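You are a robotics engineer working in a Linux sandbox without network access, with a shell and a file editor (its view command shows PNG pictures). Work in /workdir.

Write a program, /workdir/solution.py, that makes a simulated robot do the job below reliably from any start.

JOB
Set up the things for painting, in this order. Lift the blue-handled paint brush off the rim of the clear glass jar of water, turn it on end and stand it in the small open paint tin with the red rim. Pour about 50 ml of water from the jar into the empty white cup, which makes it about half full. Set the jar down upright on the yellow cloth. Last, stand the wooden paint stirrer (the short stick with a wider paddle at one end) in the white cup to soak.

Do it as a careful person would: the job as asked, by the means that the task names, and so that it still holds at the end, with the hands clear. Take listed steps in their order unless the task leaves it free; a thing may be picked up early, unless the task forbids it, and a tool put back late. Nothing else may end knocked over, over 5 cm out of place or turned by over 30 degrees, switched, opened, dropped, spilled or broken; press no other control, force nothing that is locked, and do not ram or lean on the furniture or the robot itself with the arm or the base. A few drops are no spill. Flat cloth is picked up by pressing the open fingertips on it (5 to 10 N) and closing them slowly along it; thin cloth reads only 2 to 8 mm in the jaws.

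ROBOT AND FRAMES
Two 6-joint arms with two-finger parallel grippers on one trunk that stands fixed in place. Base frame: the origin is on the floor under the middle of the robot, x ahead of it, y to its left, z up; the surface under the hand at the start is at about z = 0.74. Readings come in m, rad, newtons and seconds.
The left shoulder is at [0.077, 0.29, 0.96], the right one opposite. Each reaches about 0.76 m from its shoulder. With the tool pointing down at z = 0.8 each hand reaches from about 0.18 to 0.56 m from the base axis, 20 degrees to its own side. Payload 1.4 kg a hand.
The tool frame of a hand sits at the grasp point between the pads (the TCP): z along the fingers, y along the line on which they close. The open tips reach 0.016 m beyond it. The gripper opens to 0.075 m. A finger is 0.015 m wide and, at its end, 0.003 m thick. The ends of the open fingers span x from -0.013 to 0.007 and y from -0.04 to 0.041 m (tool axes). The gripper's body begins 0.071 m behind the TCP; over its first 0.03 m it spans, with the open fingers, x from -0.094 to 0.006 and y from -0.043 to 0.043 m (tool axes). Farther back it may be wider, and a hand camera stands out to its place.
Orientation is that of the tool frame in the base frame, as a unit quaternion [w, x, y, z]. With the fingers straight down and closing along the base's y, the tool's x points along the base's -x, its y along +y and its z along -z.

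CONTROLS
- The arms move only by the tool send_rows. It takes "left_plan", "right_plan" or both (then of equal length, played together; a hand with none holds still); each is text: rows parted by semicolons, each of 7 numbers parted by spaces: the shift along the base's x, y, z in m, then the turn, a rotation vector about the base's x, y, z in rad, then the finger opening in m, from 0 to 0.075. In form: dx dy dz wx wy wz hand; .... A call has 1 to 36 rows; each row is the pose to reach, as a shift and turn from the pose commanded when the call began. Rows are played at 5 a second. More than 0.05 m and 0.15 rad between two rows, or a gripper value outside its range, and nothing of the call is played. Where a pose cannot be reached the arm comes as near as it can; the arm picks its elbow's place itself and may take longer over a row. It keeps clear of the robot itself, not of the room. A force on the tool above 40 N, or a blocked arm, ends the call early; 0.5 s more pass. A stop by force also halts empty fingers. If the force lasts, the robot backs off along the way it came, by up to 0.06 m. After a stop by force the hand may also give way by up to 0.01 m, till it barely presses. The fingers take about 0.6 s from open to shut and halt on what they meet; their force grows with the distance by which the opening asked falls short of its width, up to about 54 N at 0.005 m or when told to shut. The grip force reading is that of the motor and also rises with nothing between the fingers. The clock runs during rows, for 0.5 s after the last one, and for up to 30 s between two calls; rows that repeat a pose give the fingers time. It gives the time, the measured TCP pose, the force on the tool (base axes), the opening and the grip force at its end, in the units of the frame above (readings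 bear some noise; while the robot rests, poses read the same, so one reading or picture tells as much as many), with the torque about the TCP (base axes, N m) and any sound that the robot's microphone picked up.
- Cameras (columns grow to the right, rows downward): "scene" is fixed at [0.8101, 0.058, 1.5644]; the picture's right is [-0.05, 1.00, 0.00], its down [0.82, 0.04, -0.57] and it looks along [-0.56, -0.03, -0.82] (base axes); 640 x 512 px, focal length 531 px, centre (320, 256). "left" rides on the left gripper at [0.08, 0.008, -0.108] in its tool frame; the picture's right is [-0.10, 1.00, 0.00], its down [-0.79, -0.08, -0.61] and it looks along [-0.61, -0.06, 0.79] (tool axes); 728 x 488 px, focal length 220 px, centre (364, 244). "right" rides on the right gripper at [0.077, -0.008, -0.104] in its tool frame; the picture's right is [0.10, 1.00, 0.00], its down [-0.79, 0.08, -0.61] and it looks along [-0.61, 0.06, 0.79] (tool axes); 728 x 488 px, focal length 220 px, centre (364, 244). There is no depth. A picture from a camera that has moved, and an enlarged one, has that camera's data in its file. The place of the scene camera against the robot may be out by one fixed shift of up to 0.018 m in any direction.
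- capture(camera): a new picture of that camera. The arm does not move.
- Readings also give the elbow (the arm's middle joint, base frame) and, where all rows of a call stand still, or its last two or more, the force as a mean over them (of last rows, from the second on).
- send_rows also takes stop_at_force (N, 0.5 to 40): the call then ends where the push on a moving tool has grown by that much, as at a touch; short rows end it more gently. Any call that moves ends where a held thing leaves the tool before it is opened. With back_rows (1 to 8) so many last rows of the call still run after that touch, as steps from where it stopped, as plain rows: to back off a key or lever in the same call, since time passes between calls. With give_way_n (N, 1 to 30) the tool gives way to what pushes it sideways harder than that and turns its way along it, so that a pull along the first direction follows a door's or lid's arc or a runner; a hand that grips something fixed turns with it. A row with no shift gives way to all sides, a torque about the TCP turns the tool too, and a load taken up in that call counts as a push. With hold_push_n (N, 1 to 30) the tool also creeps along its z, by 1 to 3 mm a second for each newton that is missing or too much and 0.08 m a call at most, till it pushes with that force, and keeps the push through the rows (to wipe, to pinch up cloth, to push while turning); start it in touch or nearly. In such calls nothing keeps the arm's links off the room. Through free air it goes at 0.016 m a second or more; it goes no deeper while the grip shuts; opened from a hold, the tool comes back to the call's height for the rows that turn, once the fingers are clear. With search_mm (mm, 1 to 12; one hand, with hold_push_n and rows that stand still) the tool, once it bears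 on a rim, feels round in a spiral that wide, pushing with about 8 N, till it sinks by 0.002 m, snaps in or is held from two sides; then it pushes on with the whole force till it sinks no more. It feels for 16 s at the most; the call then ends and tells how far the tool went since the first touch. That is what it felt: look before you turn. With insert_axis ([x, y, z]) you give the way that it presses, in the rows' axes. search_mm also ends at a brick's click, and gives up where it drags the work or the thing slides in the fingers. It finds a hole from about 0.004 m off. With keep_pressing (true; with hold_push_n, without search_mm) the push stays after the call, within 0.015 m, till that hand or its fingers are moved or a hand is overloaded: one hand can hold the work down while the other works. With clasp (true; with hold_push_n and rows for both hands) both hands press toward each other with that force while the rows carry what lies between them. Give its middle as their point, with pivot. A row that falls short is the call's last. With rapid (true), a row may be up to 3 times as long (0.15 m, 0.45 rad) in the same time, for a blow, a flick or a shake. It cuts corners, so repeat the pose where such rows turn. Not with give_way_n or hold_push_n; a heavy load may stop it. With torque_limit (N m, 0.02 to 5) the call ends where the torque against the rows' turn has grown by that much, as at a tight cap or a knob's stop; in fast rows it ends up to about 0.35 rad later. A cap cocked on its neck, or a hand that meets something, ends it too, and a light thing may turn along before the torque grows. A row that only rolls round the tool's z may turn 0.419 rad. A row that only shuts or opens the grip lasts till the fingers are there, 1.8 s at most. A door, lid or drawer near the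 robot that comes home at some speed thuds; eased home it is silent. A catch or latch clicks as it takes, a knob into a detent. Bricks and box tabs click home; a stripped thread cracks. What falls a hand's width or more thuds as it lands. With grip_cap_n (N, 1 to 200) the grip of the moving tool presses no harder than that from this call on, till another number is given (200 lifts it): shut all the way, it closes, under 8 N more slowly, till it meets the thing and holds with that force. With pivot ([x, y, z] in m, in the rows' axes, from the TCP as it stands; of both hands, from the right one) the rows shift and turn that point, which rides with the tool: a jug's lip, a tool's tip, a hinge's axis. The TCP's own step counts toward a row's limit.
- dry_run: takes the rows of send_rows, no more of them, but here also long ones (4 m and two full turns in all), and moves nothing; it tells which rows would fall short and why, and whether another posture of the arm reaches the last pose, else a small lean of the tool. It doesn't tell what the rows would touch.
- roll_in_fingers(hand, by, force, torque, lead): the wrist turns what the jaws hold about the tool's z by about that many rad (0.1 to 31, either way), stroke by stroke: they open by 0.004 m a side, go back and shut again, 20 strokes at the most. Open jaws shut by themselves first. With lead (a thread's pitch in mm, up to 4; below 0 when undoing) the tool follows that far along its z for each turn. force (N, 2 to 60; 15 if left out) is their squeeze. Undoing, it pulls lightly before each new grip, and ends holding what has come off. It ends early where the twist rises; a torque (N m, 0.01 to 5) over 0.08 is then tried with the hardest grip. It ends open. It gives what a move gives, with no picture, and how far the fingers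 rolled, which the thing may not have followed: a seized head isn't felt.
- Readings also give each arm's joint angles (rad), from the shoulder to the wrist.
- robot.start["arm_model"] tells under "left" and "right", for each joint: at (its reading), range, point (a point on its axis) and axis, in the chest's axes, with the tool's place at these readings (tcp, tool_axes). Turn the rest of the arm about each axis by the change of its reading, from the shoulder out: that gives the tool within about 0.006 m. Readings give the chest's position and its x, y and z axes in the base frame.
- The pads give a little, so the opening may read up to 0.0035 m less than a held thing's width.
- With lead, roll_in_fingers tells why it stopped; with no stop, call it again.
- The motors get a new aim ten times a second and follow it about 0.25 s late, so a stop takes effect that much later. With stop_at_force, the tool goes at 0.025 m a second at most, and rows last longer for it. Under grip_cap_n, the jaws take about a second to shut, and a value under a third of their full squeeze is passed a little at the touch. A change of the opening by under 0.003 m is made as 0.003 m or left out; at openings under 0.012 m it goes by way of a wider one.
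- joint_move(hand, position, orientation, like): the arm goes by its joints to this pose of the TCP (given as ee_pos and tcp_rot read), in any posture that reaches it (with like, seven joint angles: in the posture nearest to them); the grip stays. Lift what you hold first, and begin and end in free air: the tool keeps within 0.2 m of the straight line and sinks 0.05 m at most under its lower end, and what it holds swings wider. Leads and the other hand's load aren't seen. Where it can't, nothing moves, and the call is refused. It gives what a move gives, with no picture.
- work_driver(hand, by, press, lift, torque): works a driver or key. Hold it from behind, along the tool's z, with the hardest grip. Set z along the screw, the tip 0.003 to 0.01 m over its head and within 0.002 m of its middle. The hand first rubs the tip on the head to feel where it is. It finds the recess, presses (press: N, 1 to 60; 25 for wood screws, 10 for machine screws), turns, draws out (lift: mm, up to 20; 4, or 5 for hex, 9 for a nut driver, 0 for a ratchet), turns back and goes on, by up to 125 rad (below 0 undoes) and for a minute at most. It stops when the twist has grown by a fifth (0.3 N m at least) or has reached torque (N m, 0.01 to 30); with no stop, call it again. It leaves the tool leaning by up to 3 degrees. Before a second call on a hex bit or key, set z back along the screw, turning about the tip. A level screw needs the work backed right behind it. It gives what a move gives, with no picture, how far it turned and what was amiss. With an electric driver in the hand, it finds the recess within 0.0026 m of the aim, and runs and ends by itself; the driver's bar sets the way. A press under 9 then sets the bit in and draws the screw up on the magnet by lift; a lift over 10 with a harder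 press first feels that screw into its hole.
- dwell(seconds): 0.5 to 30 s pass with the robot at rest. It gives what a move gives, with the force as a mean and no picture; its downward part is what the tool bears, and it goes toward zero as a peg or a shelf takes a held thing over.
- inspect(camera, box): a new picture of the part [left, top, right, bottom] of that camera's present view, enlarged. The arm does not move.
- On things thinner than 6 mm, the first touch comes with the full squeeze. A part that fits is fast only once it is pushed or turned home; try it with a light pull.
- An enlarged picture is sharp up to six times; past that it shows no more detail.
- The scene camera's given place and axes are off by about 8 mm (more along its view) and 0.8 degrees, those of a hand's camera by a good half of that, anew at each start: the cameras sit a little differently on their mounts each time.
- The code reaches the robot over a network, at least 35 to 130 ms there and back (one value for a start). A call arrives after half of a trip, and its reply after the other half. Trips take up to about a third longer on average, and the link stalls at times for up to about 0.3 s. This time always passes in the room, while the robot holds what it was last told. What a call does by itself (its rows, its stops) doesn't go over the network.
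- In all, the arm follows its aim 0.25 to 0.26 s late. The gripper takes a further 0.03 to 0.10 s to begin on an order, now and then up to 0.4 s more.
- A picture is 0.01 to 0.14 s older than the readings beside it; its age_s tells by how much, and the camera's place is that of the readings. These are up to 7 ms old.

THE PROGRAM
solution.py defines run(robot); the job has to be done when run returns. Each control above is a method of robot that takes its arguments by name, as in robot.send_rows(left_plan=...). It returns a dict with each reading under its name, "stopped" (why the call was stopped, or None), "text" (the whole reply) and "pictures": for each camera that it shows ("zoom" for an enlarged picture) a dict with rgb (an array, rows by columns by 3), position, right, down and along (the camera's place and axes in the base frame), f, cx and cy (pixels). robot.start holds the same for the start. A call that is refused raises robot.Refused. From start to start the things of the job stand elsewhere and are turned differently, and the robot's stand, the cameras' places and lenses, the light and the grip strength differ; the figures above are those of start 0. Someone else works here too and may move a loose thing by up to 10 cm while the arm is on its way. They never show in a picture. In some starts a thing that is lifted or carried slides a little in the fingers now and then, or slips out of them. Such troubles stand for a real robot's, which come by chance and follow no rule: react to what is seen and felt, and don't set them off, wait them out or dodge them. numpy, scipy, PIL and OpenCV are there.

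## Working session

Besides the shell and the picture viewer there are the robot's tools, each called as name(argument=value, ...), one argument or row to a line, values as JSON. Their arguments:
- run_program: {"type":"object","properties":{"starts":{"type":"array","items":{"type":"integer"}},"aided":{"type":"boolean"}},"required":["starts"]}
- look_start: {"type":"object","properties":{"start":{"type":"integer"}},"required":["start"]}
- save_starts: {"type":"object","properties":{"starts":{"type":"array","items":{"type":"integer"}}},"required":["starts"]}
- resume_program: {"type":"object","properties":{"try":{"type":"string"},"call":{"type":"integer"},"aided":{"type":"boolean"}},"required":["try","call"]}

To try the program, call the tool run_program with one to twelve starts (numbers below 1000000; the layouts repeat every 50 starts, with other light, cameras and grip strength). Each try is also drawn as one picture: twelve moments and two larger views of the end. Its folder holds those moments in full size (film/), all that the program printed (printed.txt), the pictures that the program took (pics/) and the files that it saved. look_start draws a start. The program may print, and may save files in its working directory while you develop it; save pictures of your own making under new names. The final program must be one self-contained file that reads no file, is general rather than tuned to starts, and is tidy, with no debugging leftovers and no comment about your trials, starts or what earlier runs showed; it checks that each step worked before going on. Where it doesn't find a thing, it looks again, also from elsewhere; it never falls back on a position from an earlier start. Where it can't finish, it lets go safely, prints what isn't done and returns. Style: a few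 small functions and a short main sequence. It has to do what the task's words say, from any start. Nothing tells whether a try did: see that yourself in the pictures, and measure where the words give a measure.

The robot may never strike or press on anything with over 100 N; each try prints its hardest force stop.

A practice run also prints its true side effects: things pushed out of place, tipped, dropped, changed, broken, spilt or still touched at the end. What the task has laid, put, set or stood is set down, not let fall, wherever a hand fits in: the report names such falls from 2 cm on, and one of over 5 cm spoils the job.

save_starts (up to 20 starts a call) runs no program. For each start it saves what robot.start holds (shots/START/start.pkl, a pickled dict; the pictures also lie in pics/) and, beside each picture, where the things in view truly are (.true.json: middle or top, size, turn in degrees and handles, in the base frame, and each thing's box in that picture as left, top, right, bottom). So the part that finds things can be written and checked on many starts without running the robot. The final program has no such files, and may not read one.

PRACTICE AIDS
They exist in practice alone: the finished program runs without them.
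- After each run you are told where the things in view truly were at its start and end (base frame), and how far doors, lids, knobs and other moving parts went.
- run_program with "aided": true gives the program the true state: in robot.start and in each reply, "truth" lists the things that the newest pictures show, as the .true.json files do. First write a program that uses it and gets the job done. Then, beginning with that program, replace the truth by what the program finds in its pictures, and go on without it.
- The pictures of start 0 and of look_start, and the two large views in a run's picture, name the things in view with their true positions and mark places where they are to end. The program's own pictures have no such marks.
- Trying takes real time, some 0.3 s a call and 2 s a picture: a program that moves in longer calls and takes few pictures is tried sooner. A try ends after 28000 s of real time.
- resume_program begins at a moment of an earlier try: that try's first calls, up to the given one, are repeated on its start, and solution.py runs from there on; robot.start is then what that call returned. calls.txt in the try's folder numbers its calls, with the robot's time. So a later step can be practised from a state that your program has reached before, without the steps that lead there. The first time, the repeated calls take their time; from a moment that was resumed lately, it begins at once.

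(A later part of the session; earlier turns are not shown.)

run_program(
  starts=[95,145,93,143,141,144,146,149],
  aided=true,
)

```text
start 95: the program ran to its end; ended at 388 s after 304 calls; force stops 0; side effects: none; picture: runs/067_start95/film.png
truly, at the start (base frame, m): paint brush middle [0.406, 0.021, 0.83], turned -90.0 degrees; paint pot middle [0.37, 0.125, 0.763], turned -123.0 degrees; water jar middle [0.405, 0.02, 0.782], turned -90.0 degrees; mixing cup middle [0.39, -0.058, 0.77], turned -14.0 degrees; yellow duster middle [0.623, 0.056, 0.74], its own corners [[0.523, 0.16, 0.741], [0.517, -0.038, 0.741], [0.716, -0.044, 0.742], [0.722, 0.153, 0.741]], 100% lying open; paint stirrer middle [0.335, -0.195, 0.744], turned -85.0 degrees; stray screw middle [0.482, -0.157, 0.742], turned -106.0 degrees; model skip middle [0.53, -0.095, 0.763], turned 0.0 degrees; loading ramp middle [0.52, 0.577, 0.746], turned -90.0 degrees; spare floor panel middle [0.545, 0.35, 0.744], turned -90.0 degrees; model timber middle [0.585, -0.238, 0.747], turned -85.0 degrees; spare wheel middle [0.52, -0.345, 0.751], turned -90.0 degrees
truly, at the end (base frame, m): paint brush middle [0.373, 0.146, 0.823], turned -38.0 degrees; paint pot middle [0.372, 0.132, 0.763], turned -121.0 degrees; water jar middle [0.613, 0.043, 0.783], turned -165.0 degrees; mixing cup middle [0.39, -0.058, 0.77], turned -14.0 degrees; yellow duster middle [0.623, 0.056, 0.74], its own corners [[0.523, 0.16, 0.741], [0.517, -0.038, 0.741], [0.716, -0.044, 0.742], [0.722, 0.153, 0.741]], 100% lying open; paint stirrer middle [0.382, -0.074, 0.797], turned 64.0 degrees; near cab door middle [0.225, -0.645, 0.899], turned to 0.0 degrees (shut 0.0, open 80.0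); far cab door middle [0.399, -0.645, 0.899], turned to 0.0 degrees (shut 0.0, open 80.0); spare wheel middle [0.52, -0.345, 0.751], turned -90.0 degrees; stray screw middle [0.482, -0.157, 0.742], turned -106.0 degrees; spare floor panel middle [0.545, 0.35, 0.744], turned -90.0 degrees
truly, parts that move: far cab door turns from 0 (shut) to 80 (open) degrees: 0 at the start, 0 to 0 on the way, 0 at the end; near cab door turns from 0 (shut) to 80 (open) degrees: 0 at the start, 0 to 0 on the way, 0 at the end
the cup holds about 52 ml

start 145: the program ran to its end; ended at 424 s after 320 calls; force stops 0; side effects: none; picture: runs/067_start145/film.png
truly, at the start (base frame, m): paint brush middle [0.406, 0.021, 0.83], turned -90.0 degrees; paint pot middle [0.37, 0.125, 0.763], turned -123.0 degrees; water jar middle [0.405, 0.02, 0.782], turned -90.0 degrees; mixing cup middle [0.39, -0.058, 0.77], turned -14.0 degrees; yellow duster middle [0.623, 0.056, 0.74], its own corners [[0.523, 0.16, 0.741], [0.517, -0.038, 0.741], [0.716, -0.044, 0.742], [0.722, 0.153, 0.741]], 100% lying open; paint stirrer middle [0.335, -0.195, 0.744], turned -85.0 degrees; model skip middle [0.53, -0.095, 0.763], turned 0.0 degrees; spare wheel middle [0.52, -0.345, 0.751], turned -90.0 degrees; model timber middle [0.585, -0.238, 0.747], turned -85.0 degrees; model timber middle [0.61, -0.175, 0.747], turned -104.0 degrees; model timber middle [0.6, -0.26, 0.747], turned -86.0 degrees; spare floor panel middle [0.545, 0.35, 0.744], turned -90.0 degrees; cup of nuts middle [0.655, -0.085, 0.77], turned -90.0 degrees
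truly, at the end (base frame, m): paint brush middle [0.368, 0.142, 0.823], turned -76.0 degrees; paint pot middle [0.37, 0.127, 0.763], turned -125.0 degrees; water jar middle [0.611, 0.04, 0.783], turned -146.0 degrees; mixing cup middle [0.392, -0.059, 0.77], turned -15.0 degrees; yellow duster middle [0.623, 0.056, 0.74], its own corners [[0.523, 0.16, 0.741], [0.517, -0.038, 0.741], [0.716, -0.044, 0.742], [0.722, 0.153, 0.741]], 100% lying open; paint stirrer middle [0.384, -0.074, 0.797], turned 61.0 degrees; near cab door middle [0.225, -0.645, 0.899], turned to 0.0 degrees (shut 0.0, open 80.0); far cab door middle [0.399, -0.645, 0.899], turned to 0.0 degrees (shut 0.0, open 80.0); spare wheel middle [0.52, -0.345, 0.751], turned -90.0 degrees; stray screw middle [0.482, -0.157, 0.742], turned -106.0 degrees; spare floor panel middle [0.545, 0.35, 0.744], turned -90.0 degrees
truly, parts that move: near cab door turns from 0 (shut) to 80 (open) degrees: 0 at the start, 0 to 0 on the way, 0 at the end; far cab door turns from 0 (shut) to 80 (open) degrees: 0 at the start, 0 to 0 on the way, 0 at the end
the brush has turned in the fingers; trying again
the cup holds about 51 ml

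start 93: the program ran to its end; ended at 387 s after 302 calls; force stops 0; side effects: none; picture: runs/067_start93/film.png
truly, at the start (base frame, m): paint brush middle [0.406, 0.071, 0.83], turned -90.0 degrees; paint pot middle [0.442, 0.214, 0.763], turned -46.0 degrees; water jar middle [0.405, 0.07, 0.782], turned -90.0 degrees; mixing cup middle [0.421, -0.053, 0.77], turned -170.0 degrees; yellow duster middle [0.623, 0.106, 0.74], its own corners [[0.523, 0.21, 0.741], [0.517, 0.012, 0.741], [0.716, 0.006, 0.742], [0.722, 0.203, 0.741]], 100% lying open; paint stirrer middle [0.366, -0.284, 0.744], turned 171.0 degrees; model skip middle [0.53, -0.045, 0.763], turned 0.0 degrees; spare wheel middle [0.52, -0.295, 0.751], turned -90.0 degrees; model timber middle [0.585, -0.188, 0.747], turned -85.0 degrees; model timber middle [0.61, -0.125, 0.747], turned -104.0 degrees; model timber middle [0.6, -0.21, 0.747], turned -86.0 degrees; cup of nuts middle [0.655, -0.035, 0.77], turned -90.0 degrees; green battery middle [0.53, -0.4, 0.75], turned -86.0 degrees
truly, at the end (base frame, m): paint brush middle [0.455, 0.231, 0.823], turned -177.0 degrees; paint pot middle [0.446, 0.217, 0.763], turned -43.0 degrees; water jar middle [0.59, 0.079, 0.783], turned -119.0 degrees; mixing cup middle [0.421, -0.053, 0.77], turned -171.0 degrees; yellow duster middle [0.623, 0.106, 0.74], its own corners [[0.523, 0.21, 0.741], [0.517, 0.012, 0.741], [0.716, 0.006, 0.742], [0.722, 0.203, 0.741]], 100% lying open; paint stirrer middle [0.438, -0.058, 0.797], turned 165.0 degrees; near cab door middle [0.225, -0.595, 0.899], turned to 0.0 degrees (shut 0.0, open 80.0); far cab door middle [0.399, -0.595, 0.899], turned to 0.0 degrees (shut 0.0, open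 80.0); model truck middle [0.312, -0.807, 0.885], turned -90.0 degrees; spare wheel middle [0.52, -0.295, 0.751], turned -90.0 degrees; green battery middle [0.53, -0.4, 0.75], turned -86.0 degrees; spare floor panel middle [0.545, 0.4, 0.744], turned -90.0 degrees
truly, parts that move: far cab door turns from 0 (shut) to 80 (open) degrees: 0 at the start, 0 to 0 on the way, 0 at the end; near cab door turns from 0 (shut) to 80 (open) degrees: 0 at the start, 0 to 0 on the way, 0 at the end; truck front wheels turns from 0 (shut) to 360 (open) degrees: -0 at the start, -0 to -0 on the way, -0 at the end
the cup holds about 52 ml

start 143: the program ran to its end; ended at 395 s after 309 calls; force stops 0; side effects: none; picture: runs/067_start143/film.png
truly, at the start (base frame, m): paint brush middle [0.406, 0.071, 0.83], turned -90.0 degrees; paint pot middle [0.442, 0.214, 0.763], turned -46.0 degrees; water jar middle [0.405, 0.07, 0.782], turned -90.0 degrees; mixing cup middle [0.421, -0.053, 0.77], turned -170.0 degrees; yellow duster middle [0.623, 0.106, 0.74], its own corners [[0.523, 0.21, 0.741], [0.517, 0.012, 0.741], [0.716, 0.006, 0.742], [0.722, 0.203, 0.741]], 100% lying open; paint stirrer middle [0.366, -0.284, 0.744], turned 171.0 degrees; model skip middle [0.53, -0.045, 0.763], turned 0.0 degrees; spare wheel middle [0.52, -0.295, 0.751], turned -90.0 degrees; model timber middle [0.585, -0.188, 0.747], turned -85.0 degrees; spare floor panel middle [0.545, 0.4, 0.744], turned -90.0 degrees; model timber middle [0.61, -0.125, 0.747], turned -104.0 degrees
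truly, at the end (base frame, m): paint brush middle [0.448, 0.231, 0.823], turned -105.0 degrees; paint pot middle [0.443, 0.215, 0.763], turned -46.0 degrees; water jar middle [0.587, 0.077, 0.783], turned -120.0 degrees; mixing cup middle [0.422, -0.052, 0.77], turned -170.0 degrees; yellow duster middle [0.623, 0.106, 0.74], its own corners [[0.523, 0.21, 0.741], [0.517, 0.012, 0.741], [0.716, 0.006, 0.742], [0.722, 0.203, 0.741]], 100% lying open; paint stirrer middle [0.436, -0.061, 0.798], turned 146.0 degrees; near cab door middle [0.225, -0.595, 0.899], turned to 0.0 degrees (shut 0.0, open 80.0); far cab door middle [0.399, -0.595, 0.899], turned to 0.0 degrees (shut 0.0, open 80.0); model truck middle [0.312, -0.807, 0.885], turned -90.0 degrees; spare wheel middle [0.52, -0.295, 0.751], turned -90.0 degrees; green battery middle [0.53, -0.4, 0.75], turned -86.0 degrees; spare floor panel middle [0.545, 0.4, 0.744], turned -90.0 degrees
truly, parts that move: far cab door turns from 0 (shut) to 80 (open) degrees: 0 at the start, 0 to 0 on the way, 0 at the end; near cab door turns from 0 (shut) to 80 (open) degrees: 0 at the start, 0 to 0 on the way, 0 at the end; truck front wheels turns from 0 (shut) to 360 (open) degrees: -0 at the start, -0 to -0 on the way, -0 at the end
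the cup holds about 50 ml

start 141: the program ran to its end; ended at 388 s after 294 calls; force stops 0; side effects: none; picture: runs/067_start141/film.png
truly, at the start (base frame, m): paint brush middle [0.406, 0.121, 0.83], turned -90.0 degrees; paint pot middle [0.423, 0.368, 0.763], turned -144.0 degrees; water jar middle [0.405, 0.12, 0.782], turned -90.0 degrees; mixing cup middle [0.405, 0.026, 0.77], turned 10.0 degrees; yellow duster middle [0.623, 0.156, 0.74], its own corners [[0.523, 0.26, 0.741], [0.517, 0.062, 0.741], [0.716, 0.056, 0.742], [0.722, 0.253, 0.741]], 100% lying open; paint stirrer middle [0.324, -0.112, 0.744], turned 93.0 degrees; model skip middle [0.53, 0.005, 0.763], turned 0.0 degrees; stray screw middle [0.48, 0.355, 0.742], turned -35.0 degrees; spare wheel middle [0.52, -0.245, 0.751], turned -90.0 degrees; model timber middle [0.585, -0.138, 0.747], turned -85.0 degrees; model timber middle [0.61, -0.075, 0.747], turned -104.0 degrees; model timber middle [0.6, -0.16, 0.747], turned -86.0 degrees
truly, at the end (base frame, m): paint brush middle [0.437, 0.385, 0.823], turned -121.0 degrees; paint pot middle [0.428, 0.371, 0.763], turned -143.0 degrees; water jar middle [0.602, 0.14, 0.783], turned -26.0 degrees; mixing cup middle [0.405, 0.026, 0.77], turned 10.0 degrees; yellow duster middle [0.623, 0.156, 0.74], its own corners [[0.523, 0.26, 0.741], [0.517, 0.062, 0.741], [0.716, 0.056, 0.742], [0.722, 0.253, 0.741]], 100% lying open; paint stirrer middle [0.418, 0.015, 0.798], turned 144.0 degrees; near cab door middle [0.225, -0.545, 0.899], turned to 0.0 degrees (shut 0.0, open 80.0); far cab door middle [0.399, -0.545, 0.899], turned to 0.0 degrees (shut 0.0, open 80.0); model truck middle [0.312, -0.757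, 0.885], turned -90.0 degrees; stray screw middle [0.48, 0.355, 0.742], turned -35.0 degrees; spare wheel middle [0.52, -0.245, 0.751], turned -90.0 degrees; green battery middle [0.53, -0.35, 0.75], turned -86.0 degrees
truly, parts that move: far cab door turns from 0 (shut) to 80 (open) degrees: 0 at the start, 0 to 0 on the way, 0 at the end; near cab door turns from 0 (shut) to 80 (open) degrees: 0 at the start, 0 to 0 on the way, 0 at the end; drill switch turns from 0 (shut) to 24 (open) degrees: -0 at the start, -0 to -0 on the way, -0 at the end
the cup holds about 53 ml

start 144: the program ran to its end; ended at 419 s after 314 calls; force stops 0; side effects: none; picture: runs/067_start144/film.png
truly, at the start (base frame, m): paint brush middle [0.406, 0.071, 0.83], turned -90.0 degrees; paint pot middle [0.409, 0.147, 0.763], turned 174.0 degrees; water jar middle [0.405, 0.07, 0.782], turned -90.0 degrees; mixing cup middle [0.432, -0.161, 0.77], turned -119.0 degrees; yellow duster middle [0.623, 0.106, 0.74], its own corners [[0.523, 0.21, 0.741], [0.517, 0.012, 0.741], [0.716, 0.006, 0.742], [0.722, 0.203, 0.741]], 100% lying open; paint stirrer middle [0.321, -0.247, 0.744], turned -61.0 degrees; spare wheel middle [0.52, -0.295, 0.751], turned -90.0 degrees; model skip middle [0.53, -0.045, 0.763], turned 0.0 degrees; model timber middle [0.585, -0.188, 0.747], turned -85.0 degrees; model timber middle [0.6, -0.21, 0.747], turned -86.0 degrees; model timber middle [0.61, -0.125, 0.747], turned -104.0 degrees; green battery middle [0.53, -0.4, 0.75], turned -86.0 degrees; spare floor panel middle [0.545, 0.4, 0.744], turned -90.0 degrees; far cab door middle [0.399, -0.595, 0.899], turned to 0.0 degrees (shut 0.0, open 80.0); model pallet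 middle [0.625, -0.305, 0.745], turned -99.0 degrees
truly, at the end (base frame, m): paint brush middle [0.408, 0.13, 0.823], turned 101.0 degrees; paint pot middle [0.408, 0.145, 0.763], turned 174.0 degrees; water jar middle [0.603, 0.084, 0.783], turned -150.0 degrees; mixing cup middle [0.432, -0.161, 0.77], turned -119.0 degrees; yellow duster middle [0.623, 0.106, 0.74], its own corners [[0.523, 0.21, 0.741], [0.517, 0.012, 0.741], [0.716, 0.006, 0.742], [0.722, 0.203, 0.741]], 100% lying open; paint stirrer middle [0.443, -0.175, 0.798], turned 121.0 degrees; near cab door middle [0.225, -0.595, 0.899], turned to 0.0 degrees (shut 0.0, open 80.0); far cab door middle [0.399, -0.595, 0.899], turned to 0.0 degrees (shut 0.0, open 80.0); model truck middle [0.312, -0.807, 0.885], turned -90.0 degrees; stray screw middle [0.491, -0.231, 0.742], turned 20.0 degrees; truck front wheels middle [0.312, -0.615, 0.783], turned to -0.0 degrees (shut 0.0, open 360.0); spare wheel middle [0.52, -0.295, 0.751], turned -90.0 degrees; green battery middle [0.53, -0.4, 0.75], turned -86.0 degrees
truly, parts that move: far cab door turns from 0 (shut) to 80 (open) degrees: 0 at the start, 0 to 0 on the way, 0 at the end; truck front wheels turns from 0 (shut) to 360 (open) degrees: -0 at the start, -0 to -0 on the way, -0 at the end; near cab door turns from 0 (shut) to 80 (open) degrees: 0 at the start, 0 to 0 on the way, 0 at the end
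the cup holds about 50 ml
the stirrer is not where it was; trying again

start 146: the program ran to its end; ended at 385 s after 303 calls; force stops 0; side effects: none; picture: runs/067_start146/film.png
truly, at the start (base frame, m): paint brush middle [0.456, 0.021, 0.83], turned -90.0 degrees; paint pot middle [0.448, 0.284, 0.763], turned -166.0 degrees; water jar middle [0.455, 0.02, 0.782], turned -90.0 degrees; mixing cup middle [0.473, -0.134, 0.77], turned 168.0 degrees; yellow duster middle [0.673, 0.056, 0.74], its own corners [[0.573, 0.16, 0.741], [0.567, -0.038, 0.741], [0.766, -0.044, 0.742], [0.772, 0.153, 0.741]], 100% lying open; paint stirrer middle [0.385, -0.346, 0.744], turned 171.0 degrees; model skip middle [0.58, -0.095, 0.763], turned 0.0 degrees; loading ramp middle [0.57, 0.577, 0.746], turned -90.0 degrees; spare wheel middle [0.57, -0.345, 0.751], turned -90.0 degrees; spare floor panel middle [0.595, 0.35, 0.744], turned -90.0 degrees; model timber middle [0.635, -0.238, 0.747], turned -85.0 degrees
truly, at the end (base frame, m): paint brush middle [0.438, 0.269, 0.823], turned 73.0 degrees; paint pot middle [0.445, 0.281, 0.763], turned -166.0 degrees; water jar middle [0.636, 0.017, 0.783], turned -120.0 degrees; mixing cup middle [0.473, -0.134, 0.77], turned 168.0 degrees; yellow duster middle [0.673, 0.056, 0.74], its own corners [[0.573, 0.16, 0.741], [0.567, -0.038, 0.741], [0.766, -0.044, 0.742], [0.772, 0.153, 0.741]], 100% lying open; paint stirrer middle [0.488, -0.144, 0.797], turned 145.0 degrees; near cab door middle [0.275, -0.645, 0.899], turned to 0.0 degrees (shut 0.0, open 80.0); far cab door middle [0.449, -0.645, 0.899], turned to 0.0 degrees (shut 0.0, open 80.0); stray screw middle [0.541, -0.281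, 0.742], turned 20.0 degrees
truly, parts that move: near cab door turns from 0 (shut) to 80 (open) degrees: 0 at the start, 0 to 0 on the way, 0 at the end; far cab door turns from 0 (shut) to 80 (open) degrees: 0 at the start, 0 to 0 on the way, 0 at the end; truck front wheels turns from 0 (shut) to 360 (open) degrees: -0 at the start, -0 to -0 on the way, -0 at the end
the cup holds about 60 ml

start 149: the program ran to its end; ended at 456 s after 328 calls; force stops 0; side effects: none; picture: runs/067_start149/film.png
truly, at the start (base frame, m): paint brush middle [0.356, 0.071, 0.83], turned -90.0 degrees; paint pot middle [0.38, 0.327, 0.763], turned 73.0 degrees; water jar middle [0.355, 0.07, 0.782], turned -90.0 degrees; mixing cup middle [0.353, -0.01, 0.77], turned -169.0 degrees; yellow duster middle [0.573, 0.106, 0.74], its own corners [[0.473, 0.21, 0.741], [0.467, 0.012, 0.741], [0.666, 0.006, 0.742], [0.672, 0.203, 0.741]], 100% lying open; paint stirrer middle [0.289, -0.143, 0.744], turned 19.0 degrees; model skip middle [0.48, -0.045, 0.763], turned 0.0 degrees; stray screw middle [0.43, 0.305, 0.742], turned -35.0 degrees; spare wheel middle [0.47, -0.295, 0.751], turned -90.0 degrees; model timber middle [0.535, -0.188, 0.747], turned -85.0 degrees; model timber middle [0.56, -0.125, 0.747], turned -104.0 degrees; model timber middle [0.55, -0.21, 0.747], turned -86.0 degrees; spare floor panel middle [0.495, 0.4, 0.744], turned -90.0 degrees; cup of nuts middle [0.605, -0.035, 0.77], turned -90.0 degrees
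truly, at the end (base frame, m): paint brush middle [0.369, 0.313, 0.823], turned 31.0 degrees; paint pot middle [0.375, 0.322, 0.763], turned 77.0 degrees; water jar middle [0.565, 0.111, 0.783], turned -15.0 degrees; mixing cup middle [0.353, -0.009, 0.77], turned -168.0 degrees; yellow duster middle [0.573, 0.106, 0.74], its own corners [[0.473, 0.21, 0.741], [0.467, 0.012, 0.741], [0.666, 0.006, 0.742], [0.672, 0.203, 0.741]], 100% lying open; paint stirrer middle [0.346, 0.006, 0.797], turned -66.0 degrees; near cab door middle [0.175, -0.595, 0.899], turned to 0.0 degrees (shut 0.0, open 80.0); far cab door middle [0.349, -0.595, 0.899], turned to 0.0 degrees (shut 0.0, open 80.0); stray screw middle [0.43, 0.305, 0.742], turned -35.0 degrees; spare wheel middle [0.47, -0.295, 0.751], turned -90.0 degrees; stray screw middle [0.441, -0.231, 0.742], turned 20.0 degrees; green battery middle [0.48, -0.4, 0.75], turned -86.0 degrees; model truck middle [0.262, -0.807, 0.885], turned -90.0 degrees; stray screw middle [0.414, 0.493, 0.742], turned -111.0 degrees; truck front wheels middle [0.262, -0.615, 0.783], turned to -0.0 degrees (shut 0.0, open 360.0); spare floor panel middle [0.495, 0.4, 0.744], turned -90.0 degrees
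truly, parts that move: near cab door turns from 0 (shut) to 80 (open) degrees: 0 at the start, 0 to 0 on the way, 0 at the end; far cab door turns from 0 (shut) to 80 (open) degrees: 0 at the start, 0 to 0 on the way, 0 at the end; truck front wheels turns from 0 (shut) to 360 (open) degrees: -0 at the start, -0 to -0 on the way, -0 at the end
the cup holds about 50 ml
the stirrer had to be laid where it is easier to take; trying again
```

```bash
cd /workdir; ls; ls dev dev/parts; grep -n "gauge\|stroke\|LIP\|water_in" runs/067_start146/log.txt | head -80
```

```text
dev
pics
runs
shots
solution.py
start0
dev:
S0.pkl
S3.pkl
S9.pkl
a.txt
b.txt
base.py
cks.pkl
cl.py
cl2.py
cl3.py
clut10.pkl
clut14.pkl
clut15.pkl
clut16.pkl
ct.pkl
ct.py
ct2.py
ct2_0.pkl
ct2_1.pkl
ct3.py
dbg.py
e_cal.py
e_close.py
e_dry.py
e_fric.py
e_geo.py
ed.py
f0.txt
f1.txt
f2.py
f3.py
fake.py
final_v1.py
fit1.py
fit2.py
fit3.py
fit4.py
k0.py
lib.py
m0.png
m1.png
mc.py
mc2.py
mk.sh
mkb.sh
nf.py
par.sh
parts
parts_bak1
parts_bak10
parts_bak11
parts_bak12
parts_bak2
parts_bak3
parts_bak4
parts_bak5
parts_bak6
parts_bak7
parts_bak8
parts_bak9
pc.py
pc2.py
pick_poses.py
pv.py
reg.py
reg0.pkl
reg3.pkl
reg9.pkl
show.py
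sm.py
t1.py
t2.py
t3.py
tab.py
v1.py
v10.py
v2.py
v3.py
v4.py
v5.py
v6.py
v7.py
v8.py
v9.py
w1.py
w10.py
w10_0.pkl
w10_1.pkl
w11.py
w12.py
w13.py
w14.py
w15.py
w15.txt
w16.py
w16_0.pkl
w16_1.pkl
w17.py
w18.py
w19.pkl
w19.py
w2.py
w20.py
w21.pkl
w21.py
w22.pkl
w22.py
w23.py
w24.py
w24a.txt
w24b.txt
w25.py
w26.py
w26a.txt
w26b.txt
w27.py
w27_0.pkl
w27_1.pkl
w28.py
w28_0.pkl
w28_1.pkl
w29.py
w3.py
w30.py
w30a.txt
w30b.txt
w31.py
w4.py
w40.py
w40_0.txt
w40_1.txt
w41.py
w41_0.pkl
w41_0.txt
w41_1.pkl
w41_1.txt
w42.py
w43.py
w44.py
w45.py
w5.py
w6.py
w7.py
w8.py
w9.py
x_b.py
x_cal.py
x_go.py
x_pour.py
x_rel.py
x_s.py
x_side.py
x_slid.py
x_tmp.py
x_turn.py
z1.py
z2.py
z3.py
z4.py
z5.py

dev/parts:
10_geometry.py
20_arm.py
30_views.py
40_rig.py
50_outline.py
60_bench.py
70_plan.py
80_sticks.py
85_jar.py
90_main.py
94:218 gauge #164 [131.9 30.2 134. 51. 133.3 57. ] (5s)
115:260 gauge #193 [46.5 4.6 134. 22.3 131.9 56.6] (8s)
116:260 stroke #193 ((133.1), 50, ([48.6, 71. ]), 25) (0s)
117:269 LIP 24 rows tilt 46.6 47 est [6.5 1.7 52.1] true [4.9 0.1 50.8]
120:269 LIP checked tilt 45.1 47 est [3.6 1.5 55.2] true [4.7 0.1 52.1]
124:275 LIP 4 rows tilt 48.4 50 est [3.2 -0.6 41.7] true [5.1 -0.7 39.3]
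125:281 LIP 26 rows tilt 43.4 45 est [1.5 -3. 43.6] true [3.6 -2.4 40.7]
126:290 gauge #211 [82. 18.4 80.7 33.6 70.4 65.9] (6s)
127:290 water_in_cup #214 ((59.82835370478391), 156) (6s)
```

```bash
cd /workdir/dev; cat mk.sh; wc -l parts/*; ./mk.sh; wc /workdir/solution.py
```

```text
#!/bin/sh
cd /workdir/dev; cat parts/*.py "$@" > ../solution.py
  109 parts/10_geometry.py
  179 parts/20_arm.py
  151 parts/30_views.py
  109 parts/40_rig.py
  169 parts/50_outline.py
  203 parts/60_bench.py
  163 parts/70_plan.py
  343 parts/80_sticks.py
  214 parts/85_jar.py
   65 parts/90_main.py
 1705 total
 1705 10413 82515 /workdir/solution.py
```

```bash
cd /workdir/dev; cat parts/85_jar.py parts/90_main.py; sed -n 85,135p ../runs/067_start146/log.txt | cut -c1-260
```

```text
# ---------------------------------------------------------------- the water

BORE, LIP, JAR_FLOOR = 0.0295, 0.0265, 0.003
WANTED, TOO_LITTLE, TOO_MUCH = 50, 42, 62       # millilitres
CLING, WEIR = 15.0, 0.34            # ml that stand above the lip at rest; ml/s for each further ml ** 1.5
POUR_RATE, ROW = rad(7), 0.2        # rad/s; seconds


def gauge(bench, pose):
    """From each camera, the millilitres in the upright jar by the ring of the surface, and how far to trust that."""
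    heights, readings = np.arange(0.02, 0.072, 0.00025), []
    for view in bench.close_views(JAR, pose):
        near = nudge(scatter(3000, [0.005] * 3 + [0] * 3)) @ pose
        seen = frame(near[best_of([view], JAR.edges, near, 0.001)[:10], :3, 3].mean(0), pose[:3, :3])
        scores = fits(view, [arc(BORE, 0, 0, 175, 'line')], frame(apply(seen, np.outer(heights, Z))), 0.0008)[0]
        flat = 1 - unit(view.eye - JAR.middle(pose))[2] ** 2
        readings.append((1e6 * np.pi * BORE ** 2 * (heights[scores.argmax()] - JAR_FLOOR), max(scores.max(), 0) * flat))
    return readings


def middle_reading(readings):
    values, trust = np.transpose(sorted(readings))
    return np.interp(trust.sum() / 2, np.cumsum(trust) - trust / 2, values)


def cup_bore(height):
    return 0.0183 + height / 8


def water_in_cup(bench):
    """The millilitres in the cup, by the water line on its far wall; None if no line is seen."""
    place = bench.places[CUP]
    view = bench.close_views(CUP, place)[0]
    pose = refine([view], CUP, place, place, [0.006, 0.006, 0, 0, 0, 0])
    heights = np.arange(0.012, 0.052, 0.00025)
    scores = [fits(view, [arc(cup_bore(height), height, 180, 45, 'line')], pose[None], 0.001)[0, 0] for height in heights]
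    if max(scores) > 0.55:
        return 1e6 * np.pi * 8 / 3 * (cup_bore(heights[np.argmax(scores)]) ** 3 - cup_bore(0) ** 3)
    return None


def capacity(tilts):
    """The millilitres that fit into the jar at these tilts."""
    across, height = grid(span(BORE, 0.0005), np.arange(JAR_FLOOR, JAR.length, 0.0005) + 0.00025)
    chord = 2 * np.sqrt(np.maximum(np.interp(height, [0.07, 0.082], [BORE, LIP]) ** 2 - across ** 2, 0))
    below = (height - JAR.length) * np.cos(tilts[:, None]) < (across - LIP) * np.sin(tilts[:, None])
    return 1e6 * 0.0005 ** 2 * (below @ chord)


def stroke(water, portion):
    """The tilts, row by row, that pour a portion in one steady go; a trickle would run down the glass."""
    tilts = rad(np.arange(0, 95, 0.5))
    holds = capacity(tilts) + CLING
    first = tilts[np.argmax(holds < water)] - rad(8)
    for last in tilts[tilts > first + rad(10)]:
        rows = np.r_[np.arange(last, first, -POUR_RATE * ROW)[::-1], np.linspace(last, first - rad(5), 8)]
        left = water
        for hold in np.interp(np.arange(0, len(rows), 0.1), np.arange(len(rows)), np.interp(rows, tilts, holds)):
            left -= 0.1 * ROW * WEIR * max(left - hold, 0) ** 1.5
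        if water - left > portion - 1:
            break
    return rows


# ---------------------------------------------------------------- the jar

TILTS = rad([0, 20, 40, 60, 80])
LIP_AHEAD = 0.003       # of the cup's middle, as a weak stream curls back under the lip
SHOULDER = 0.062        # gripped higher up than this, the jar is held where it narrows


def pouring(cup, way, tilt):
    """Poses of the jar with its lip over the cup, high enough to clear the cup's rim.

    The way is the heading of the pour, how far the jar is turned about itself from it, and a further
    height for when a finger would come too near the rim.
    """
    height = (0.011 + (CUP.radius + LIP_AHEAD) * np.cos(tilt)) / np.sin(np.maximum(tilt, 0.01))
    height = np.minimum(height + way[2], JAR.length + 0.035)
    return (frame(cup[:3, 3]) @ spin(2, way[0]) @ slide(LIP_AHEAD, 0, CUP.length + height)
            @ spin(1, tilt) @ slide(-0.028, 0, -JAR.length) @ spin(2, way[1]))


def central(values):
    """Merits by heading, with a slight gain for having good neighbours."""
    return values + 0.1 * (values > 0) * np.minimum(np.roll(values, 1, 0), np.roll(values, -1, 0)).clip(0)


def best_pour(bench, arm, grip, start):
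    """The merit of the best way to pour with the jar so gripped, coming from the tool pose start, and that way."""
    way = np.array(grid(HEADINGS, rad(span(90, 30)), [0, 0.008]))
    tools = pouring(bench.places[CUP], way[..., None], TILTS) @ inv(grip)
    values = np.minimum(merit(bench, arm, tools, 2 * JAR.radius, spare=[JAR]),
                        merit(bench, arm, tools, 2 * JAR.radius, (JAR, grip), spare=[JAR, CUP])).min(1)
    values[way[2] > 0] /= 2     # a lower lip aims better
    ranks = central(values.reshape(len(HEADINGS), -1)).ravel()
    ranks += (values > 0) * (directness(arm, start, tools[:, 0]) + 0.003 * (np.pi / 2 - abs(way[1])))
    return values[ranks.argmax()], way[:, ranks.argmax()]


def best_on_cloth(bench, arm, grip, start):
    spots, insets = bench.cloth
    return best_rest(bench, arm, (JAR, grip), start, spots, 0.15 * (insets.max() - insets))


def best_jar_grasp(bench):
    """The arm and grasp with which the jar is best poured from, if that is yet to do, and set on the cloth."""
    place, options = frame(bench.places[JAR][:3, 3]), []
    for arm, down, flip in itertools.product(bench.rig.arms, rad([31, 37, 45, 55]), (0, np.pi)):
        grasp = slide(z=0.048) @ spin(1, np.pi / 2 + down) @ spin(2, flip) @ slide(0.003, 0, 0)
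        values = central(merit(bench, arm, approach(place @ spin(2, HEADINGS) @ grasp), OPEN, spare=[JAR]).min(1))
        for heading in HEADINGS[(values > 0) & (values >= np.roll(values, 1)) & (values > np.roll(values, -1))]:
            stages, tools = [values[HEADINGS == heading][0]], [place @ spin(2, heading) @ grasp]
            if bench.poured < TOO_LITTLE:
                value, way = best_pour(bench, arm, inv(grasp), tools[-1])
                stages, tools = stages + [value], tools + [pouring(bench.places[CUP], way, 0) @ grasp]
            value, rest = best_on_cloth(bench, arm, inv(grasp), tools[-1])
            stages, tools = stages + [value], tools + [rest @ grasp]
            direct = min(directness(arm, *pair) for pair in zip(tools, tools[1:]))
            if min(stages) > 0:
                options.append((min(stages) + 0.1 * sum(stages) + direct - 0.002 * down * flip, arm, heading, grasp))
    if not options:
        raise Trouble('no hand can take the jar to the cup and the cloth')
    _, arm, heading, grasp = max(options, key=lambda option: option[0])
    bench.places[JAR] = place @ spin(2, heading)
    return arm, bench.places[JAR] @ grasp


def take_jar(bench):
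    """The arm that holds the jar, after picking it up if need be."""
    arm = holder(bench, JAR)
    if not arm:
        bench.readings += gauge(bench, bench.find(JAR))
        bench.find_cloth()
        arm, grasp = best_jar_grasp(bench)
        pick_up(bench, arm, JAR, grasp)
    return arm


def check_tilt(bench, arm):
    """Measures how far the tipped jar truly leans, as each degree changes what runs out."""
    check_grip(bench, arm, turning=False)
    pose, angles = arm.held_pose(), rad(span(9, 0.5))
    about = pointing(JAR.middle(pose), pose[:3, 2], -Z)
    turned, scores = about @ spin(1, angles) @ inv(about) @ pose, -0.6 * abs(angles) - 0.02 * (abs(angles) > 0.001)
    for view in bench.close_views(JAR, pose):
        shifts = frame(np.transpose(grid(span(0.004, 0.0005), span(0.004, 0.0005))) @ view.pose[:3, :2].T)
        poses = (shifts @ turned[:, None]).reshape(-1, 4, 4)
        totals, seen = fits(view, JAR.edges[:3], poses, 0.0012)
        if seen.mean() > 0.3:
            scores += totals.reshape(len(angles), -1).max(1)
    arm.held = JAR, inv(arm.pose()) @ turned[scores.argmax()]


def pour_portion(bench, arm, portion, shortfall):
    """Takes the jar to the cup, pours from it and rights it again; tells what was in it before."""
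    value, way = best_pour(bench, arm, arm.held[1], arm.pose())
    if value <= 0:
        raise Awkward('the jar cannot be tipped over the cup')

    def joints(tilts):
        return arm.solve(tool_for(arm, pouring(bench.places[CUP], way, tilts)))

    travel(bench, arm, tool_for(arm, pouring(bench.confirm(CUP), way, 0)), 0.6)
    arm.line(tool_for(arm, pouring(bench.confirm(CUP), way, 0)), 0.3)
    if check_grip(bench, arm) < JAR.enough or inv(arm.held[1])[2, 3] > SHOULDER:
        raise Awkward('the jar does not sit well in the fingers')
    water = middle_reading(bench.readings + gauge(bench, arm.held_pose()))
    tilts = stroke(water - shortfall, portion)
    try:
        arm.follow(joints(np.linspace(0, tilts[0], 25)), 0.5)
        check_tilt(bench, arm)
        arm.line(tool_for(arm, pouring(bench.confirm(CUP), way, tilts[0])), 0.3)
        bench.readings = []
        arm.play(joints(tilts))
        bench.rig.robot.dwell(seconds=2)
    finally:
        if arm.held:
            arm.follow(joints(np.linspace(np.arccos(arm.held_pose()[2, 2]), 0, 25)), 0.5)
    return water


def pour(bench):
    """Pours into the cup, and adds to it if that gave too little."""
    bench.find(CUP)
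    arm, shortfall = take_jar(bench), 0
    for _ in range(3):
        before = pour_portion(bench, arm, WANTED - bench.poured, shortfall)
        uncover(bench, arm, CUP.middle(bench.places[CUP]))
        bench.readings = gauge(bench, arm.held_pose())
        bench.poured = water_in_cup(bench) or bench.poured + before - middle_reading(bench.readings)
        print(f'the cup holds about {bench.poured:.0f} ml')
        if bench.poured >= TOO_LITTLE:
            return
        shortfall += 0.2 * min(WANTED - bench.poured, 15)
    raise Trouble(f'only {bench.poured:.0f} ml have got into the cup')


def set_jar_down(bench):
    """Sets the jar on the cloth."""
    arm = take_jar(bench)
    bench.find_cloth()
    value, rest = best_on_cloth(bench, arm, arm.held[1], arm.pose())
    if value <= 0:
        raise Awkward('the jar cannot be brought to the cloth')
    hover(bench, arm, rest)
    if not bench.on_cloth(rest):
        raise Retry('the cloth is not where it was')
    set_down(bench, arm, rest)
    park(bench, arm)
    if not bench.on_cloth(bench.find(JAR)):
        raise Retry('the jar is not well on the cloth')


# ---------------------------------------------------------------- the job

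STEPS = [('stand the brush in the tin', stand_brush),
         ('pour 50 ml of water into the cup', pour),
         ('set the jar on the cloth', set_jar_down),
         ('stand the stirrer in the cup', lambda bench: stand_in(bench, STIRRER, CUP))]


def survey(rig):
    bench = Bench(rig)
    for shape in (TIN, CUP, BRUSH):
        bench.find(shape)
    bench.places[JAR] = slide(*BRUSH.middle(bench.places[BRUSH])[:2], BENCH)
    for shape in (JAR, STIRRER):
        bench.find(shape)
    bench.map_clutter()
    bench.find_cloth()
    return bench


def free_hands(bench):
    """Puts down whatever is held and takes both hands out of the way."""
    for arm in bench.rig.arms:
        if arm.held:
            put_aside(bench, arm)
        park(bench, arm)


def persist(step, bench):
    """Does a step, and takes it up anew where something has moved or slipped."""
    awkward = False
    for _ in range(8):
        try:
            if awkward:
                free_hands(bench)
            return step(bench)
        except (Retry, bench.rig.robot.Refused) as reason:
            print(f'{reason}; trying again')
            awkward = isinstance(reason, Awkward)
    raise Trouble('it went wrong too often')


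def check_result(bench):
    for stick, vessel in ((BRUSH, TIN), (STIRRER, CUP)):
        if not stands_in(bench, stick, vessel):
            raise Trouble(f'the {stick.name} no longer stands in the {vessel.name}')
    if bench.poured > TOO_MUCH:
        raise Trouble(f'the cup has got {bench.poured:.0f} ml instead of {WANTED}')


def run(robot):
    bench, left = None, list(STEPS)
    try:
        rig = Rig(robot)
        calibrate(rig)
        bench = survey(rig)
        while left:
            persist(left[0][1], bench)
            print('done:', left.pop(0)[0])
        check_result(bench)
    except (Trouble, Retry, robot.Refused) as reason:
        print(f'stopping: {reason}', *(f'not done: {name}' for name, _ in left), sep='\n')
        if bench:
            with contextlib.suppress(Trouble):
                persist(free_hands, bench)
218 fit tin v106 0.87/2.4 (s98/9 l98/8 r21/8) d [-3.3 -2.5 0. ] 0 tilt 0 err [-2.7 3.8 -0.5] 0 0.74
218 fit brush v109 0.89/2.2 (s91/10 l99/10 r11/2) d [3.7 1. 4.3] 1 tilt 3 err [-0.8 4.3 4.2] 90 0.744
218 CHECKPOINT step 155 388MB
218 persist #155 None (173s)
218 PRINT done: stand the brush in the tin
218 fit cup v112 0.96/3.0 (s97/10 l94/10 r95/10) d [0.5 -0.3 0. ] 0 tilt 0 err [-0.9 3.4 0. ] 0 0.74
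218 fit cup v112 0.96/3.0 (s97/10 l94/10 r94/10) d [0.6 -0.3 0. ] 0 tilt 0 err [-0.8 3.4 0. ] 0 0.74
218 fit jar v115 0.75/3.0 (s72/10 l86/10 r75/10) d [0.5 0.3 0. ] 0 tilt 0 err [-2. 3.3 0.5] 0 0.74
218 fit jar v115 0.75/3.0 (s72/10 l86/10 r74/10) d [0.5 0.2 0. ] 0 tilt 0 err [-2. 3.2 0.5] 0 0.74
218 gauge #164 [131.9 30.2 134. 51. 133.3 57. ] (5s)
218 best_jar_grasp #167 ('right', ([38.4, 39.7, 108.3, -13.1, -4.3, -5.1]), 'down 45') (4s)
233 travel #168 ('right', ([37.3, 21.8, 121.6, -8.9, -5.1, -5.8])) (8s)
233 fit jar v124 0.81/3.0 (s74/10 l87/10 r86/10) d [0.7 0.1 0. ] 0 tilt 0 err [-1.3 3.4 0.5] 0 0.74
233 fit jar v124 0.81/3.0 (s75/10 l87/10 r86/10) d [0.6 0.1 0. ] 0 tilt 0 err [-1.4 3.3 0.5] 0 0.74
237 reach #173 ((0.001395765810674732), 'right', ([0.8, 0.2, 1.1]), 'w75.1') (5s)
237 fit jar v127 0.75/2.7 (s73/10 l86/7 r74/10) d [-0.3 -0.5 0. ] 0 tilt 0 err [-1.7 2.9 0.5] 0 0.74
237 fit jar v127 0.75/2.7 (s73/10 l86/7 r74/10) d [-0.4 -0.4 0. ] 0 tilt 0 err [-1.8 2.9 0.5] 0 0.74
241 reach #177 ((0.0013892532401338386), 'right', ([-0.6, 0.6, -1.1]), 'w75.1') (4s)
243 grip #178 w63.2 (2s)
245 CHECKPOINT holding jar 179 388MB
245 pick_up #179 None (34s)
245 fit cup v130 0.94/1.4 (s95/7 l89/7) d [0.8 -1.1 0. ] 0 tilt 0 err [-0.1 2.3 0. ] 0 0.74
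245 fit cup v130 0.94/1.4 (s95/7 l89/7) d [0.7 -0.9 0. ] 0 tilt 0 err [-0.2 2.5 0. ] 0 0.74
257 SHORT right from [42.3 21.9 100.4 25.8 34. 37.4] mid [38.9 29.7 81. 67.3 45.8 86.1] want [36.6 44. 69.7 72.7 45.9 98.4] got [36.9 46.2 65.2 76. 46.5 100.5] clock: 257.2 left_ee_pos: [0.2512, 0.3194, 1.0693] left_tcp_rot: [0.246, -0.048, 0.968, 0.007] left_
257 travel #183 ('right', ([36.9, 46.2, 65.2, 76. , 46.5, 100.5])) (18s)
257 fit cup v132 0.95/2.1 (s96/6 l91/7 r95/7) d [-1.4 0.6 0. ] 0 tilt 0 err [-1.5 2.9 0. ] 0 0.74
257 fit cup v132 0.95/2.1 (s96/6 l91/7 r95/7) d [-1.5 0.8 0. ] 0 tilt 0 err [-1.6 3.1 0. ] 0 0.74
260 fit jar v135 0.60/1.5 (s73/4 l79/3 r53/8) d [1.1 -1. 2. ] 0 tilt 1 err [-0.9 2.2 1.4] 1 0.828
260 fit jar v135 0.59/1.5 (s73/4 l77/3 r51/8) d [0.7 0.1 1.6] 0 tilt 1 err [-1.3 3.3 1. ] 1 0.828
260 fit jar v135 0.59/1.5 (s83/3 l77/3 r47/8) d [-0.3 1.7 2.9] 3 tilt 2 err [-1.4 3.2 2.3] 1 0.828
260 gauge #193 [46.5 4.6 134. 22.3 131.9 56.6] (8s)
260 stroke #193 ((133.1), 50, ([48.6, 71. ]), 25) (0s)
269 LIP 24 rows tilt 46.6 47 est [6.5 1.7 52.1] true [4.9 0.1 50.8]
269 fit jar v141 0.79/2.2 (s88/5 l52/9 r81/8) d [-1.4 2.3 1.8] 0 tilt 47 err [-0.8 4.5 3. ] 47 0.78
269 fit jar v141 0.79/2.2 (s88/5 l52/9 r80/8) d [-0.9 1.9 1.3] 0 tilt 47 err [-0.3 4.2 2.6] 47 0.78
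269 LIP checked tilt 45.1 47 est [3.6 1.5 55.2] true [4.7 0.1 52.1]
269 check_tilt #200 None (21s)
269 fit cup v147 0.93/1.0 (s94/5 l87/4 r0/0) d [1.8 0.3 0. ] 0 tilt 0 err [0.2 3.2 0. ] 0 0.74
269 fit cup v147 0.92/1.0 (s95/5 l82/5 r0/0) d [1.2 0. 0. ] 0 tilt 0 err [-0.4 2.9 0. ] 0 0.74
275 LIP 4 rows tilt 48.4 50 est [3.2 -0.6 41.7] true [5.1 -0.7 39.3]
281 LIP 26 rows tilt 43.4 45 est [1.5 -3. 43.6] true [3.6 -2.4 40.7]
290 gauge #211 [82. 18.4 80.7 33.6 70.4 65.9] (6s)
290 water_in_cup #214 ((59.82835370478391), 156) (6s)
290 PRINT the cup holds about 60 ml
290 CHECKPOINT step 214 388MB
290 persist #214 None (231s)
290 PRINT done: pour 50 ml of water into the cup
301 travel #218 ('right', ([30.8, 72.1, 34.5, 32.1, 10.8, 11. ])) (14s)
301 fit jar v159 0.64/1.8 (s57/5 l79/5 r66/8) d [2.9 1.6 0.3] 0 tilt 2 err [-1.4 3.5 -0.2] 3 0.768
301 fit jar v159 0.64/1.7 (s57/5 l81/5 r66/8) d [2.9 1.7 0.3] 0 tilt 2 err [-1.4 3.6 -0.2] 3 0.768
301 fit jar v159 0.67/1.8 (s57/5 l78/5 r72/8) d [1.3 1.4 0.4] 3 tilt 5 err [-1.2 3.9 -0.3] 3 0.768
```

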